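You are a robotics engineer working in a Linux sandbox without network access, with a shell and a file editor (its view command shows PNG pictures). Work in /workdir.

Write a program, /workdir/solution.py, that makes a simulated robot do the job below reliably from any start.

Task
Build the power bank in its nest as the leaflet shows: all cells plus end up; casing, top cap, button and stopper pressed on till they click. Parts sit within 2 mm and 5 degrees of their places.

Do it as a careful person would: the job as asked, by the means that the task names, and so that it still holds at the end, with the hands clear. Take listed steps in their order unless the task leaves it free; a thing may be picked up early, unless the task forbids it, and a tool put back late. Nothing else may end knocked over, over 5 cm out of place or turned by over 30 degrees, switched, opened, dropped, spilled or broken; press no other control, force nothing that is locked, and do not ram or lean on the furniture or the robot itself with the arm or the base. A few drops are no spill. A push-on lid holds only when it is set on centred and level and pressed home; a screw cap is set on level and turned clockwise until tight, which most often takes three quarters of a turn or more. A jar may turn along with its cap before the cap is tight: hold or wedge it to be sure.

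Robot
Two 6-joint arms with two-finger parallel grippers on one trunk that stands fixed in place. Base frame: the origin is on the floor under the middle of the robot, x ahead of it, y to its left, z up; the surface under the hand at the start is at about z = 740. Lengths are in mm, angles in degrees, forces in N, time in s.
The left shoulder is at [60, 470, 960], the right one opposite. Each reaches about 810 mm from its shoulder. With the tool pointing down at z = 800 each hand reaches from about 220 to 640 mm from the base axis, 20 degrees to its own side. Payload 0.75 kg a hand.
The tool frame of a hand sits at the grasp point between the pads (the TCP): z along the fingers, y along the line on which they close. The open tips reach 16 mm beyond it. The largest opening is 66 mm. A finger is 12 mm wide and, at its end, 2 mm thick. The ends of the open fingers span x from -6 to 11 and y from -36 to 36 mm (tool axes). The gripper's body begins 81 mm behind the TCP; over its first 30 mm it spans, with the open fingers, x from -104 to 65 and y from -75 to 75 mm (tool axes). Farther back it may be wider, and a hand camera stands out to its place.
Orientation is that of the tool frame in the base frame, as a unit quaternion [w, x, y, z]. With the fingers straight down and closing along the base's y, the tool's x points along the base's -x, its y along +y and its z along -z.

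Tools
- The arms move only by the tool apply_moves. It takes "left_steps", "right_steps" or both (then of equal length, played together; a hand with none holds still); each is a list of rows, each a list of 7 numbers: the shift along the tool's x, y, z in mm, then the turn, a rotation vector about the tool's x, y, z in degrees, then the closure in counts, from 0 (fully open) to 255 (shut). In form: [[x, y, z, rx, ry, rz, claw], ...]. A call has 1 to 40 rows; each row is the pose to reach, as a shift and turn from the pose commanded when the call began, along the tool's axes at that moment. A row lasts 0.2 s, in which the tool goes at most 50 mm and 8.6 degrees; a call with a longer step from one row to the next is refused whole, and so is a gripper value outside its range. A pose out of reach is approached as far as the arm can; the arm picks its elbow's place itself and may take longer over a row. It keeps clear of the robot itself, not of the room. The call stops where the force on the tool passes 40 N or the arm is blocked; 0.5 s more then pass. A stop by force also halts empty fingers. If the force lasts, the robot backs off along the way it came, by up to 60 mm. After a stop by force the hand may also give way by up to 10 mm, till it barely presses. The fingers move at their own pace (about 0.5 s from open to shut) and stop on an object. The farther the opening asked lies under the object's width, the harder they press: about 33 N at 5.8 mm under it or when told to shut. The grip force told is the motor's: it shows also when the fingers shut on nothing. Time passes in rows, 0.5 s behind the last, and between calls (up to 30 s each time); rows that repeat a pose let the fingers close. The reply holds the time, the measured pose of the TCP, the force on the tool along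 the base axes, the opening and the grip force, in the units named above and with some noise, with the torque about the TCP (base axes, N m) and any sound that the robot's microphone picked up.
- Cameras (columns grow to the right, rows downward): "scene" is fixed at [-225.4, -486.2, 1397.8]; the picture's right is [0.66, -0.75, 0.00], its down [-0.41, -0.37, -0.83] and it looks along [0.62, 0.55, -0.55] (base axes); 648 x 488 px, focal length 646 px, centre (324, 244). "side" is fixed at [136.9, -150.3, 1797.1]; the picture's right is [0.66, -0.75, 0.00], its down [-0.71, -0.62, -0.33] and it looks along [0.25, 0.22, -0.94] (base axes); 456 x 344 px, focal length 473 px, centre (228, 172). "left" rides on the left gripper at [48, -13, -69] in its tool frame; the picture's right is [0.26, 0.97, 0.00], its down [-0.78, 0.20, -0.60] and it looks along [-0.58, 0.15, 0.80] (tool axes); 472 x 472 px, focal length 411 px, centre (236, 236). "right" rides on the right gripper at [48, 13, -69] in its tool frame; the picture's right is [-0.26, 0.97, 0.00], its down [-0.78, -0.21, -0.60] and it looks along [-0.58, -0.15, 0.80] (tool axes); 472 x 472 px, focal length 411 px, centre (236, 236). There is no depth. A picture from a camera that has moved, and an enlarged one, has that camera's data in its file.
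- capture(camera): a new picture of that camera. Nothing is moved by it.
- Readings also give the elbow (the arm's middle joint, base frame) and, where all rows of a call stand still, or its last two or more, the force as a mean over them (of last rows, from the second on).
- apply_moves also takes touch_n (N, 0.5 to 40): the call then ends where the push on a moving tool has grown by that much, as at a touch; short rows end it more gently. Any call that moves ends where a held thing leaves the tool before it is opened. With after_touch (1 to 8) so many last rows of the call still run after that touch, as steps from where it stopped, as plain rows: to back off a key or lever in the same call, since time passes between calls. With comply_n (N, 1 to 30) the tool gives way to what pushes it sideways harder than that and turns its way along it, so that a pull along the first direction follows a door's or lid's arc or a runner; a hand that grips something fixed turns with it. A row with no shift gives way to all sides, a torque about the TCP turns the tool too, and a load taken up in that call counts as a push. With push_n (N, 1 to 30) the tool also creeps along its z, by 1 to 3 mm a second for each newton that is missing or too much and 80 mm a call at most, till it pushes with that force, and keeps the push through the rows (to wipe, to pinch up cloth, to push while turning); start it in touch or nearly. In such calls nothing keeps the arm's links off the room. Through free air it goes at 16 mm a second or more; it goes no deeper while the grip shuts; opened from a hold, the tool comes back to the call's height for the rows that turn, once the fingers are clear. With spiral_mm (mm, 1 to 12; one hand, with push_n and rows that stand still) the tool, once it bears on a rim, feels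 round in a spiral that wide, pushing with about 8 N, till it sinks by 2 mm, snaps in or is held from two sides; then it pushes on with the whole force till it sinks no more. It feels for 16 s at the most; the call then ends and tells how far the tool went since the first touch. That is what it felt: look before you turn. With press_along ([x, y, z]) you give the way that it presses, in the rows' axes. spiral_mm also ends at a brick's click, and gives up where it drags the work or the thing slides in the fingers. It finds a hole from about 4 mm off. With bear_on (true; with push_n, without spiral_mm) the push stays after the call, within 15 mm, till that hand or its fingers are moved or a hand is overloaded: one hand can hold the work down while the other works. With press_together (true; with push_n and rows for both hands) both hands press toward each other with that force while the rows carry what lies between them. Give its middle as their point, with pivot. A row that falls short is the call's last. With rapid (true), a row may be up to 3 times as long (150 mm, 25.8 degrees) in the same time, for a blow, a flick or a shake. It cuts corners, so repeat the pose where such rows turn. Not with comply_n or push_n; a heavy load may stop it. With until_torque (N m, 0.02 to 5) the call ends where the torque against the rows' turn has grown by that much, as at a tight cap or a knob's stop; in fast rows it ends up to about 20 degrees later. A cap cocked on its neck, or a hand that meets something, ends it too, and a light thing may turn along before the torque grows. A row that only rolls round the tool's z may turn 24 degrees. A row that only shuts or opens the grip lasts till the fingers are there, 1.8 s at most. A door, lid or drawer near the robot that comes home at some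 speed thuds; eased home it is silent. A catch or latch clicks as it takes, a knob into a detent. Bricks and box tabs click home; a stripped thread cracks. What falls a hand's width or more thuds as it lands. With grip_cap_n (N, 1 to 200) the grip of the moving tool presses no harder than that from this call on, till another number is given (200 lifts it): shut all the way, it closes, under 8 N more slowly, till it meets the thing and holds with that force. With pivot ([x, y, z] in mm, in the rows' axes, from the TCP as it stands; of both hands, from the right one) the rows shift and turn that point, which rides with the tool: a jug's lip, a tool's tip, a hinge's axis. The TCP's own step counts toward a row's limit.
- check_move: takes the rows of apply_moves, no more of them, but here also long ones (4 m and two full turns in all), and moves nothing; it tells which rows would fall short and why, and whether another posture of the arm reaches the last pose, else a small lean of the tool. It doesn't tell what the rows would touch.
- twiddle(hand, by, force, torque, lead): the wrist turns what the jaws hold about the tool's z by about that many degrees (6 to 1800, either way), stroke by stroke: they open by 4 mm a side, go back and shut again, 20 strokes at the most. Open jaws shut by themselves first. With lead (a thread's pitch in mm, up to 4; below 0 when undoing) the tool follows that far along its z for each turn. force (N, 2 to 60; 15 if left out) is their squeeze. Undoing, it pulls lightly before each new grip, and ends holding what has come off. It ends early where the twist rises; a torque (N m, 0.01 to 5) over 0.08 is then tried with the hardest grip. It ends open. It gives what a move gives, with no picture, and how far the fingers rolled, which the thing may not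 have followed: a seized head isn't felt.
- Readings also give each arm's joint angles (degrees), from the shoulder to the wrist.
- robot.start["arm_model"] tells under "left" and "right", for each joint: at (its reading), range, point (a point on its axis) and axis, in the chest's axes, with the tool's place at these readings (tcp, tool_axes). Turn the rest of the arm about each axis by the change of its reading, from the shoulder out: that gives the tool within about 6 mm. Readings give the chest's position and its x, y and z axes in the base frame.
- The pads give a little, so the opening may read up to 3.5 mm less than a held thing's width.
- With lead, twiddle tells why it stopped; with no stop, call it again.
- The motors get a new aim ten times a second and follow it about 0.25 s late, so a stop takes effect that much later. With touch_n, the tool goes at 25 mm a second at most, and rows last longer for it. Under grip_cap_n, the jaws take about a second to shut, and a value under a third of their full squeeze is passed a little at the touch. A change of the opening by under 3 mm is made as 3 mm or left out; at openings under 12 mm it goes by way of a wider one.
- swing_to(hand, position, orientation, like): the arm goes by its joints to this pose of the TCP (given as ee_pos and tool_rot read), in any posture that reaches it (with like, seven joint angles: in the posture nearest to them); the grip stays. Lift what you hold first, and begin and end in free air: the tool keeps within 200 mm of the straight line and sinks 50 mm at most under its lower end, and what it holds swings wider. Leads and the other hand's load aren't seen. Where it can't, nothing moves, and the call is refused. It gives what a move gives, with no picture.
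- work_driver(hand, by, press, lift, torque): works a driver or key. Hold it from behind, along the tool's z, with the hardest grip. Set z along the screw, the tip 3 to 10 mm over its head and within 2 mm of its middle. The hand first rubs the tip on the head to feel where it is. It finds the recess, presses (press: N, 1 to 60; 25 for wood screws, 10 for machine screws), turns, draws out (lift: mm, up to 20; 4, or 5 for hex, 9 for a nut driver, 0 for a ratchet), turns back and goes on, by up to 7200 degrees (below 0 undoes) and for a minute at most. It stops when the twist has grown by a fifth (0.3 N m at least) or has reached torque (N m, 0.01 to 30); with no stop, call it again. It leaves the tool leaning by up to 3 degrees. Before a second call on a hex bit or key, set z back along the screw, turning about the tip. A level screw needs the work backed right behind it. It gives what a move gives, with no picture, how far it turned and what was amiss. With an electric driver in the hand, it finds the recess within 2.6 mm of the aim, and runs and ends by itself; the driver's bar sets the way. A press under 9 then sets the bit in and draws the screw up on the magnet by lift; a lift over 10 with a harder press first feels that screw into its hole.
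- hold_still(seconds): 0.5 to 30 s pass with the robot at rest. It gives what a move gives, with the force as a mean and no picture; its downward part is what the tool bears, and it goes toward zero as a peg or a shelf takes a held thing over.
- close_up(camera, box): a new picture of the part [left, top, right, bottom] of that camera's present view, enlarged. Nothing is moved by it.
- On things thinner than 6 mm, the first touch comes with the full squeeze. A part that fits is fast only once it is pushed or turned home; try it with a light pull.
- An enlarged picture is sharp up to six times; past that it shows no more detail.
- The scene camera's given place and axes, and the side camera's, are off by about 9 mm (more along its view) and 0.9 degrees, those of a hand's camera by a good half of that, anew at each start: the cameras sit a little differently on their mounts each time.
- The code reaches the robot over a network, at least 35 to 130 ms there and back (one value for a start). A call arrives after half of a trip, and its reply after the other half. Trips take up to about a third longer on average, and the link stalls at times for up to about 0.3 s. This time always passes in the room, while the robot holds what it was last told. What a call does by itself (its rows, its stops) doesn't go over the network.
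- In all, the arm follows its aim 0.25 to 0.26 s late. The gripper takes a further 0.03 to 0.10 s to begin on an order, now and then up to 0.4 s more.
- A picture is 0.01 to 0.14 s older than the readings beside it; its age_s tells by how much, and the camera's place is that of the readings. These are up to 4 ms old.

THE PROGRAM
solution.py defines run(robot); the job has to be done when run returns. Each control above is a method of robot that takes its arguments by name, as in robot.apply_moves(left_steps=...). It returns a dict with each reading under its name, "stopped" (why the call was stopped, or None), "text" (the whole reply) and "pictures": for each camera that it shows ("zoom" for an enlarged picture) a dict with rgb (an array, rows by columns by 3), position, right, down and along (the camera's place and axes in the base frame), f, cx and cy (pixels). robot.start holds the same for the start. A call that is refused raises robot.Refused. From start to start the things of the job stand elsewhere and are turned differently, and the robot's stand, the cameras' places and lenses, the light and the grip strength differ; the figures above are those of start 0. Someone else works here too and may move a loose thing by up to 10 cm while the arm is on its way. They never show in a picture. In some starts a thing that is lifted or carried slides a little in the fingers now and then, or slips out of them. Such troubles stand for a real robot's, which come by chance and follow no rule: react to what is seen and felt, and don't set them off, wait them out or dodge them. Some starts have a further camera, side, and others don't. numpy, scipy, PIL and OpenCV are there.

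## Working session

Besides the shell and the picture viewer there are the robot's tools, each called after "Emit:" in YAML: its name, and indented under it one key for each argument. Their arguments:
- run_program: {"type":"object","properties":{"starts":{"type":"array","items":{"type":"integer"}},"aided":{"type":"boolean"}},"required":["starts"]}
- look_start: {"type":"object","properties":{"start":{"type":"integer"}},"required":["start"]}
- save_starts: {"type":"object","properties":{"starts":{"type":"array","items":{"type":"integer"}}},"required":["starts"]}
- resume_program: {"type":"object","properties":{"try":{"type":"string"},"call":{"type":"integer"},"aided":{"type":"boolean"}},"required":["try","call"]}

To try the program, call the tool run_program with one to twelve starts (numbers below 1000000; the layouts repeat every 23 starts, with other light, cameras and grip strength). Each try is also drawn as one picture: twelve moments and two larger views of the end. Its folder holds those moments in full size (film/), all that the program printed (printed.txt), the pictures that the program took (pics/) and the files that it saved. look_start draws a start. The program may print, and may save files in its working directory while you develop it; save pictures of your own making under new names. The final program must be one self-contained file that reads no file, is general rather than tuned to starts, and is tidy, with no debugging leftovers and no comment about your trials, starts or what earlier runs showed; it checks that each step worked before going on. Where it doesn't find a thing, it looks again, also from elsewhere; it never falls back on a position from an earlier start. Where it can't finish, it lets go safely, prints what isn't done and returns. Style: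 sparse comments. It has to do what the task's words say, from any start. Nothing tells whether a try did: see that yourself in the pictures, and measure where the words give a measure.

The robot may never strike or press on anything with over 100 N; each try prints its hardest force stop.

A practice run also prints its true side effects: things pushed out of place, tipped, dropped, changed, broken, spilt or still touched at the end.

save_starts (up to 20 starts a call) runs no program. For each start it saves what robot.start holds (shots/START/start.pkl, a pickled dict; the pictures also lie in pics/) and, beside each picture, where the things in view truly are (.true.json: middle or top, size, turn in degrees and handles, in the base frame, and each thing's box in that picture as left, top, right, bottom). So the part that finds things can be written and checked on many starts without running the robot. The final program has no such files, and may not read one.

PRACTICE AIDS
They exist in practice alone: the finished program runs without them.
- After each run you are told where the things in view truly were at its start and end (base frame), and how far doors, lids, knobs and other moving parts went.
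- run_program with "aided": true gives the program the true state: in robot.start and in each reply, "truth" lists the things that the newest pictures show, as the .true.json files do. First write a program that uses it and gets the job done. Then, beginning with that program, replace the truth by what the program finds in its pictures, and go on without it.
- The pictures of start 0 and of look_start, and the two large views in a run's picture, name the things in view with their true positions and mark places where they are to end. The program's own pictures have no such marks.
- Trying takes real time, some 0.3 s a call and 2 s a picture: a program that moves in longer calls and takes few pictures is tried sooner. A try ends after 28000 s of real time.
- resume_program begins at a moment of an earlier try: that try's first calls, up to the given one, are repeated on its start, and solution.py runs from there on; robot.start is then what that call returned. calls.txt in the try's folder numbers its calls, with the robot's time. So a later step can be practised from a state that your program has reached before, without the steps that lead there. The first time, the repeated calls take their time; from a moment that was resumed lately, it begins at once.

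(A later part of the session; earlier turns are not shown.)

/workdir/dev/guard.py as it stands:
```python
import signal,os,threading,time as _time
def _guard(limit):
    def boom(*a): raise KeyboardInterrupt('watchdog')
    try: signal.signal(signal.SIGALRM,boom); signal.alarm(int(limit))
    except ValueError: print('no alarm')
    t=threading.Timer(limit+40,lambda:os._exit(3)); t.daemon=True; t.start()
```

```bash
cd /workdir; cat src/f_arm.py; grep -n "class Thing" -A22 src/*.py; sed -n 1,106p src/a_head.py; cat dev/ed.py; grep -n "TROUBLE\|BUG\|ABANDON\|EXTRA" runs/037_start77/log.txt | cut -c1-260 | tail -20
```

```text
def twists(points, axes, X):
    """Columns: the nudge of a body at X per degree of turn about each axis."""
    return np.swapaxes(np.concatenate([np.cross(axes, X[..., None, :] - points) * np.pi / 180, axes], -1), -1, -2)


ERROR_SIZES = np.repeat((2.0, 5.0, 0.5, 6.0, 0.7), (6, 3, 3, 3, 3))
CLAW_WIDTHS, CLAW_COUNTS = (0, 12.1, 18.9, 27.1, 35, 49.9, 66), (255, 210, 180, 150, 120, 60, 0)
# A joint rests off its aim by its sag, and by its slack in the direction it went; both grow with the hand's lever (m).
SAG, SAG_BY_LEVER = np.array([(0, 0.1, -0.25, 0, -0.11, 0), (0, -3.2, 0, -3.6, -3.2, 0)])
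SLACK, SLACK_BY_LEVER = np.array([(0.16, 0.55, 0.38, 0.17, 0.2, 0.21), (0, 1.3, 0, 0, 0, 0)])
STIFFNESS = np.radians([172, 255, 227, 58, 110, 12]) * 1000  # N mm a degree
SHOULDER = np.eye(6)[1]


class Arm:
    """One arm: its readings, its aim, and the errors that lie between the readings and the truth."""

    def __init__(self, name, start):
        self.name, self.side = name, 1 if name == 'left' else -1
        self.shoulder = np.array([60.0, 470.0 * self.side, 960.0])
        self.error = np.zeros(18)  # joint offsets, nudge of the shoulder, nudge of the camera on its mount
        self.doubt, self.balance = np.diag(ERROR_SIZES ** 2), np.ones(3)
        self.trim = np.eye(4)  # a further correction that holds for one piece of work
        self.shunned = []  # tool poses at which something went wrong
        self.read(start)
        self.aim, self.aim_known, self.opening = self.q.copy(), False, self.width
        self.sag, self.slack = SAG.copy(), SLACK.copy()
        self.load = self.grasp = None  # the thing held, and its pose in the tool frame
        self.camera = View(start['pictures'][name])
        self.mount = inv(chain(self.shoulder, self.q)[0]) @ self.camera.T

    def read(self, reply):
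        if self.name + '_tool_rot' not in reply:
            return
        w, x, y, z = reply[self.name + '_tool_rot']
        told = pose(reply[self.name + '_ee_pos'], Rotation.from_quat([x, y, z, w]).as_matrix())
        q = np.array(reply[self.name + '_joint angles'])[[0, 1, 3, 4, 5, 6]] * np.where([1, 0, 0, 1, 0, 1], -self.side, 1)
        T, points, axes = chain(self.shoulder, q)
        J = twists(points, axes, T[:3, 3])
        weighted = J.T / np.repeat((0.08, 0.05), 3) ** 2
        self.q = q + np.linalg.solve(weighted @ J + np.eye(6) / 0.04 ** 2, weighted @ gap(told, T))
        self.width, self.angles = reply[self.name + '_grip_width'], list(reply[self.name + '_joint angles'])
        self.squeeze = reply[self.name + '_gripper_force']

    def stand(self):
        return self.trim @ pose(self.shoulder + self.error[6:9], rot(self.error[9:12]))

    def tool(self, q=None):
        return self.stand() @ chain(np.zeros(3), (self.q if q is None else q) + self.error[:6])[0]

    def lens(self):
        return self.mount @ pose(self.error[12:15], rot(self.error[15:]))

    def joints(self, T):
        return solve_joints(np.zeros(3), inv(self.stand()) @ T) - self.error[:6]

    def sway(self, q, X):
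        """How the camera's errors nudge a body at X that is fixed to it: (..., 6, 18)."""
        T, points, axes = chain(np.zeros(3), q + self.error[:6])
        B = self.stand()
        camera = B @ T @ self.lens()
        eye, shift = np.swapaxes(camera[..., :3, :3], -1, -2), np.broadcast_to(np.eye(6, 3), X.shape[:-1] + (6, 3))
        return np.concatenate([twists(apply(B, points), axes @ B[:3, :3].T, X), shift,
                               twists(B[:3, 3], np.broadcast_to(np.eye(3), eye.shape), X),
                               shift @ camera[..., :3, :3], twists(camera[..., None, :3, 3], eye, X)], -1)

    def fingers(self):
        return [(mesh, self.tool() @ pose((0, side * self.width / 2, 0))) for side, mesh in FINGERS.items()]

    def motion(self, q, points):
        """How points that the tool carries move per degree of each joint: (points, 3, 6)."""
        _, pivots, hinges = chain(np.zeros(3), q + self.error[:6])
        X = apply(self.tool(q), points)
        return twists(apply(self.stand(), pivots), np.broadcast_to(hinges, (len(X), 6, 3)), X)[:, :3]

    def lead(self, q, way):
        """The aim that takes each joint to q going that way (-1 or 1), or lets it rest there (0)."""
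        T, points, axes = chain(np.zeros(3), q)
        lever = -np.degrees(twists(points, axes, (points[..., 3, :] + T[..., :3, 3]) / 2)[..., 2, :]) / 1000
        return q + self.sag + SAG_BY_LEVER * lever + way * (self.slack + SLACK_BY_LEVER * lever)

    def pushing(self, T, point, force):
        """The aim that lies just so far past the tool pose T that a point on the tool pushes with that force."""
        q = self.joints(T)
        return self.lead(q, 0.5 * SHOULDER * force.any()) + np.degrees(force @ self.motion(q, point[None])[0]) / STIFFNESS

    def learn(self, way):
        miss = 0.06 * np.clip(self.aim - self.lead(self.q, way), -0.5, 0.5)
        self.sag = SAG + np.clip(self.sag - SAG + miss * np.abs(way), -0.25, 0.25)
        self.slack = SLACK + np.clip(self.slack - SLACK + miss * way, -0.12, 0.12)

    def rows(self, aims):
        D = inv(chain(self.shoulder, self.aim)[0]) @ chain(self.shoulder, aims)[0]
        return np.c_[D[:, :3, 3], rotvec(D[:, :3, :3]), np.full(len(D), np.interp(self.opening, CLAW_WIDTHS, CLAW_COUNTS))]


def subdivided(q0, stops, pace):
    """Joint angles row by row through the stops, at most pace mm (and a sixth as many degrees) a row."""
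    path = []
    for q in stops:
        T = chain(np.zeros(3), np.linspace(q0, q, 9))[0]
        D = inv(T[:-1]) @ T[1:]
        size = max(8 * norm(D[:, :3, 3]).max(), 48 * norm(rotvec(D[:, :3, :3])).max(), 5 * np.abs(q - q0).max())
        path += list(np.linspace(q0, q, int(size / pace) + 2)[1:])
        q0 = q


def within_limits(q0, aims):
    """The aims, with more put in where a step is too long for one row."""
    rows = []
    for q in aims:
        D = inv(chain(np.zeros(3), q0)[0]) @ chain(np.zeros(3), q)[0]
        count = int(max(norm(D[:3, 3]) / 48, norm(rotvec(D[:3, :3])) / 8.3)) + 1
        rows += list(np.linspace(q0, q, count + 1)[1:])
        q0 = q
    return np.array(rows)
src/g_calib.py:7:class Thing:
src/g_calib.py-8-    """A rigid thing on the table: its pose, and the covariance of that pose."""
src/g_calib.py-9-
src/g_calib.py-10-    def __init__(self, kind, T, cov=None):
src/g_calib.py-11-        self.kind, self.mesh, self.T, self.cov = kind, SHAPES[kind], T, cov
src/g_calib.py-12-        self.step = None  # the step that built it in
src/g_calib.py-13-        self.examined = self.can_wait = False
src/g_calib.py-14-        self.polarity = 0.0  # how sure it is that a cell's plus end is where its pose has it
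src/g_calib.py-15-
src/g_calib.py-16-    def body(self):
src/g_calib.py-17-        return self.mesh, self.T
src/g_calib.py-18-
src/g_calib.py-19-    def middle(self):
src/g_calib.py-20-        return apply(self.T, (self.mesh.lo + self.mesh.hi) / 2)
src/g_calib.py-21-
src/g_calib.py-22-    def turned(self, R):
src/g_calib.py-23-        """Its pose after a turn about its own middle."""
src/g_calib.py-24-        return self.T @ centred(self.mesh) @ pose(R=R) @ inv(centred(self.mesh))
src/g_calib.py-25-
src/g_calib.py-26-
src/g_calib.py-27-def centred(mesh):
src/g_calib.py-28-    return pose((mesh.lo + mesh.hi) / 2)
src/g_calib.py-29-
"""Builds the power bank in its nest with two arms, guided by the hand cameras.

Lengths are in mm, angles in degrees unless named otherwise; poses are 4x4 matrices.
"""
import collections
import contextlib
import functools
import itertools

import cv2
import numpy as np
from scipy.spatial.transform import Rotation

cv2.setNumThreads(1)

TABLE = 740.0
EX, EY, EZ = np.eye(3)
DOWN = np.diag([-1.0, 1.0, -1.0])


class Trouble(Exception):
    """A step that did not work out."""


class Lost(Trouble):
    """A thing is not where it was thought to be."""


# ---------------------------------------------------------------- geometry

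def norm(v):
    return np.linalg.norm(v, axis=-1)


def unit(v):
    v = np.asarray(v, float)
    return v / np.maximum(norm(v), 1e-12)[..., None]


def rot(v):
    return Rotation.from_rotvec(np.array(v, float), degrees=True).as_matrix()


def rotvec(R):
    return Rotation.from_matrix(R).as_rotvec(degrees=True)


def about(axis, degrees):
    a = np.radians(degrees)
    i, j = (axis + 1) % 3, (axis + 2) % 3
    R = np.zeros(np.shape(a) + (3, 3))
    R[..., axis, axis] = 1
    R[..., i, i] = R[..., j, j] = np.cos(a)
    R[..., j, i], R[..., i, j] = np.sin(a), -np.sin(a)
    return R


def angle(a, b):
    return np.degrees(np.arccos(np.clip(np.sum(unit(a) * unit(b), -1), -1, 1)))


def turn_onto(a, b):
    """The smallest rotation that takes direction a to direction b."""
    axis = np.cross(a, b)
    if norm(axis) < 1e-9:
        axis = np.cross(a, EX if abs(unit(a)[0]) < 0.9 else EY)
    return rot(unit(axis) * angle(a, b))


def pose(p=(0, 0, 0), R=np.eye(3)):
    p, R = np.asarray(p, float), np.asarray(R, float)
    T = np.zeros(np.broadcast_shapes(p.shape[:-1], R.shape[:-2]) + (4, 4))
    T[..., :3, :3], T[..., :3, 3], T[..., 3, 3] = R, p, 1
    return T


def inv(T):
    Rt = np.swapaxes(T[..., :3, :3], -1, -2)
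    return pose(-(Rt @ T[..., :3, 3:])[..., 0], Rt)


def apply(T, X):
    return np.asarray(X, float) @ np.swapaxes(T[..., :3, :3], -1, -2) + (T[:3, 3] if T.ndim == 2 else T[..., None, :3, 3])


def shifted(T, d):
    return pose(T[..., :3, 3] + np.asarray(d, float), T[..., :3, :3])


def nudged(T, d):
    """T shifted by d[:3] and turned about its own origin by d[3:], both in base axes."""
    return pose(T[:3, 3] + d[:3], rot(d[3:]) @ T[:3, :3])


def gap(A, B):
    """The nudge that takes B to A."""
    return np.r_[A[:3, 3] - B[:3, 3], rotvec(A[:3, :3] @ B[:3, :3].T)]


def spread(shift, turn, axes=np.eye(3)):
    """Covariance of a nudge from its standard deviations along the given axes."""
    C = np.zeros((6, 6))
    C[:3, :3] = axes @ np.diag(np.square(shift) * np.ones(3)) @ axes.T
    C[3:, 3:] = axes @ np.diag(np.square(turn) * np.ones(3)) @ axes.T
    return C

def sub(f,a,b):
    f='/workdir/src/'+f if '/' not in f else f
    s=open(f).read(); assert s.count(a)==1,(f,s.count(a),a[:80]); open(f,'w').write(s.replace(a,b))
def cut(f,a,b,new):
    """replace from the start of a up to (not including) b"""
    f='/workdir/src/'+f if '/' not in f else f
    s=open(f).read(); assert s.count(a)==1,(f,s.count(a),a[:80]); i=s.index(a); j=s.index(b,i+1) if b else len(s); open(f,'w').write(s[:i]+new+s[j:])
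410:[348] TROUBLE Lost('the cell is not where it was') in ['choose', 'lose']
428:[376] TROUBLE Lost('the cell is not where it was') in ['choose', 'lose']
661:   572 t817 l n29 [565.1, 258.5, 900.8] F [-5.7, 5.1, -0.8] w 0.0 22.8  EXTRA stopped in row 8 (left hand): the held thing left the tool; the commanded pose is now the measured one
662:[572] TROUBLE Trouble('the arm was stopped: stopped in row 8 (left hand): the held thing left the tool; the commanded pose is now the measured one') in ['put_down', 'travel', 'follow', 'send']
664:[573] TROUBLE Lost('the casing has slipped out') in ['deliver']
718:   634 t920 r n35 [401.6, -154.4, 952.1] F [-0.4, 0.7, 1.3] w 0.0 25.8  EXTRA heard: thud | stopped in row 16 (right hand): the held thing left the tool; the commanded pose is now the measured one
719:[634] TROUBLE Trouble('the arm was stopped: stopped in row 16 (right hand): the held thing left the tool; the commanded pose is now the measured one') in ['put_down', 'travel', 'follow', 'send']
720:   635 t921 r n0 [401.4, -154.5, 952.0] F [0.3, -0.5, -1.4] w 0.0 25.5  EXTRA heard: thud, thud
721:[635] TROUBLE Lost('the casing has slipped out') in ['deliver']
751:[672] TROUBLE Lost('the casing is not where it was') in ['pick', 'lose']
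789:[719] TROUBLE Lost('the casing is not where it was') in ['pick', 'grasp', 'lose']
807:[747] TROUBLE Lost('the casing is not where it was') in ['pick', 'lose']
827:[777] TROUBLE Lost('the casing is not where it was') in ['choose', 'lose']
859:[819] TROUBLE Lost('the casing is not where it was') in ['pick', 'grasp', 'lose']
878:[848] TROUBLE Lost('the casing is not where it was') in ['pick', 'lose']
```

```bash
cd /workdir; cat dev/sim.py; cat dev/b.sh dev/build.sh dev/sum.sh
```

```text
# control-flow / planning test with ideal kinematics and no vision
exec(open('/workdir/dev/lib.py').read())
import traceback
s=int(sys.argv[1]); A,S,T,nest,F,L=layout(s); st=survey(s)[0]
ev=Evidence(S,nest); ev.furniture=[nest]+[f for f in F if f.kind not in('riser','nest')]; AREA=work_area(ev)
class R:
    class Refused(Exception): pass
    def __init__(s):
        s.start=st; s.r=dict(st,text="",left_gripper_force=9,right_gripper_force=9); s.T={}; s.n=0; s.t=0; s.p=0
        for h in('left','right'):
            q=s.r[h+'_tool_rot']; s.T[h]=pose(s.r[h+'_ee_pos'],Rotation.from_quat(q[1:]+q[:1]).as_matrix())
    def put(s,h,T):
        s.T[h]=T; q=Rotation.from_matrix(T[:3,:3]).as_quat(); s.r[h+'_ee_pos']=list(T[:3,3]); s.r[h+'_tool_rot']=[q[3],*q[:3]]
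        j=solve_joints(np.array([60,470 if h=='left' else -470,960.]),T); assert np.isfinite(j).all()
        s.r[h+'_joint angles']=list(np.insert(j*([-1,1,1,-1,1,-1] if h=='left' else 1),2,0))
    def swing_to(s,hand,position,orientation,like): s.put(hand,pose(position,Rotation.from_quat(np.roll(orientation,-1)).as_matrix())); return s.r
    def apply_moves(s,left_steps=None,right_steps=None,**kw):
        s.n+=1; s.r=dict(s.r,stopped=None,time=s.t); s.t+=.5+.2*len(left_steps or right_steps)
        for h,rows in(('left',left_steps),('right',right_steps)):
            if rows is None: continue
            rows=np.array(rows); assert 1<=len(rows)<=40 and np.isfinite(rows).all()
            Ts=np.r_[[np.eye(4)],pose(rows[:,:3],rot(rows[:,3:6]))]; D=inv(Ts[:-1])@Ts[1:]
            assert norm(D[:,:3,3]).max()<=50 and norm(rotvec(D[:,:3,:3])).max()<=8.6
            s.put(h,s.T[h]@Ts[-1]); s.r[h+'_grip_width']=np.interp(rows[-1,6],CLAW_COUNTS[::-1],CLAW_WIDTHS[::-1]) or W[0]
        return s.r
    def capture(s,camera): s.p+=1; return s.r
    def close_up(s,camera,box): s.p+=1; return dict(s.r,pictures={'zoom':s.r['pictures'][camera]})
W=[0]
Arm.lead=lambda s,q,w:q+0; Arm.learn=lambda s,w:0
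def fi(s,views,group,guess,cov,*a,**k): s.T,s.score,s.points=guess,.7,300
def slook(s,shots,guides):
    for a in s.job.arms:
        if a.load: s.job.sight_load(a,shots)
    return np.ones(200)
Stack.look=slook; Rig.land=lambda *a:0
Fit.__init__=fi; plus_sign=lambda *a:1; label_ink=lambda *a:1
def bear(s,arm,T,p,f): s.clicks+=f>=15
Rig.bear=bear; Rig.rub=lambda *a:0
def sv(j):
    if j.nest and j.raked and not any(o[0]=='!' for o in out): out.append('RAKE%s'%dict(j.raked)); return
    if j.nest: raise KeyboardInterrupt('resurvey')
    sh=j.sweep(); j.windows={x.arm:1-x.cover(x.fingers(),margin=4) for x in sh[:2]}; j.nest,j.area,j.loose=nest,AREA,L; j.furniture=[nest]+[f for f in F if f.kind!='nest']; j.fixed=height_map([t.body() for t in j.furniture]); j.fixed[0]=STAND
Table.survey=sv
_e=Table.examine_small
def es(j,t): T=t.T; _e(j,t); t.T=T
Table.examine_small=es; outline_match=lambda *a:1
_p=Builder.pick; out=[]
def pk(j,l):
    W[0]=l.grasp.width; out.append('%s%s%s(%.0f)'%(l.thing.kind[:3]+l.thing.kind[-1],l.arm.name[0].upper(),('' if l.last else '*')+'~'*int(l.askew),l.cost)); _p(j,l)
Builder.pick=pk
_a=Builder.advance
def adv(j):
    try: _a(j)
    except Exception as e:
        out.append('!'+repr(e)+str([f.name for f in traceback.extract_tb(e.__traceback__)][-4:]))
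        if not isinstance(e,Trouble): traceback.print_exc(); raise KeyboardInterrupt
        if sum(o[0]=='!' for o in out)>3: raise KeyboardInterrupt
        raise
Builder.advance=adv
r=R(); t=time.process_time()
try: run(r)
except KeyboardInterrupt as e: out.append('ABORT')
print(s,' '.join(out),'| calls',r.n,'sim %.0f'%r.t,'pics',r.p,'cpu %.0f'%(time.process_time()-t))
#!/bin/bash
cd /workdir; rm -f STOP; dev/build.sh src/*.py dev/guard.py dev/hooks.py "$@"
#!/bin/bash
# build.sh [files...] -> solution.py
cd /workdir; cat "$@" > solution.py; python3 -m py_compile solution.py && wc -l solution.py
#!/bin/bash
for d in /workdir/runs/$1_start${2:-*}; do [ -d $d ] && echo "== $(basename $d)" && grep -E "BUILT|TROUBLE|ABANDON|END|NOWATCH|SETTLE|BUG|RAKED" $d/log.txt | sed "s/in \[.*, '\([a-z_]*\)', '\([a-z_]*\)'\]/\1.\2/; s/the arm was stopped: stopped in/STOP/" | cut -c1-${W:-130} | awk '{ if ($2=="BUILT") printf "%s%s ", $1,substr($3,1,3); else if ($2=="SETTLE"||$2=="NOWATCH"||$2=="ABANDON") printf "%s%s ", $1,$2; else printf "\n   %s\n", $0 }' | grep -v '^$' | head -${N:-20}; done
```

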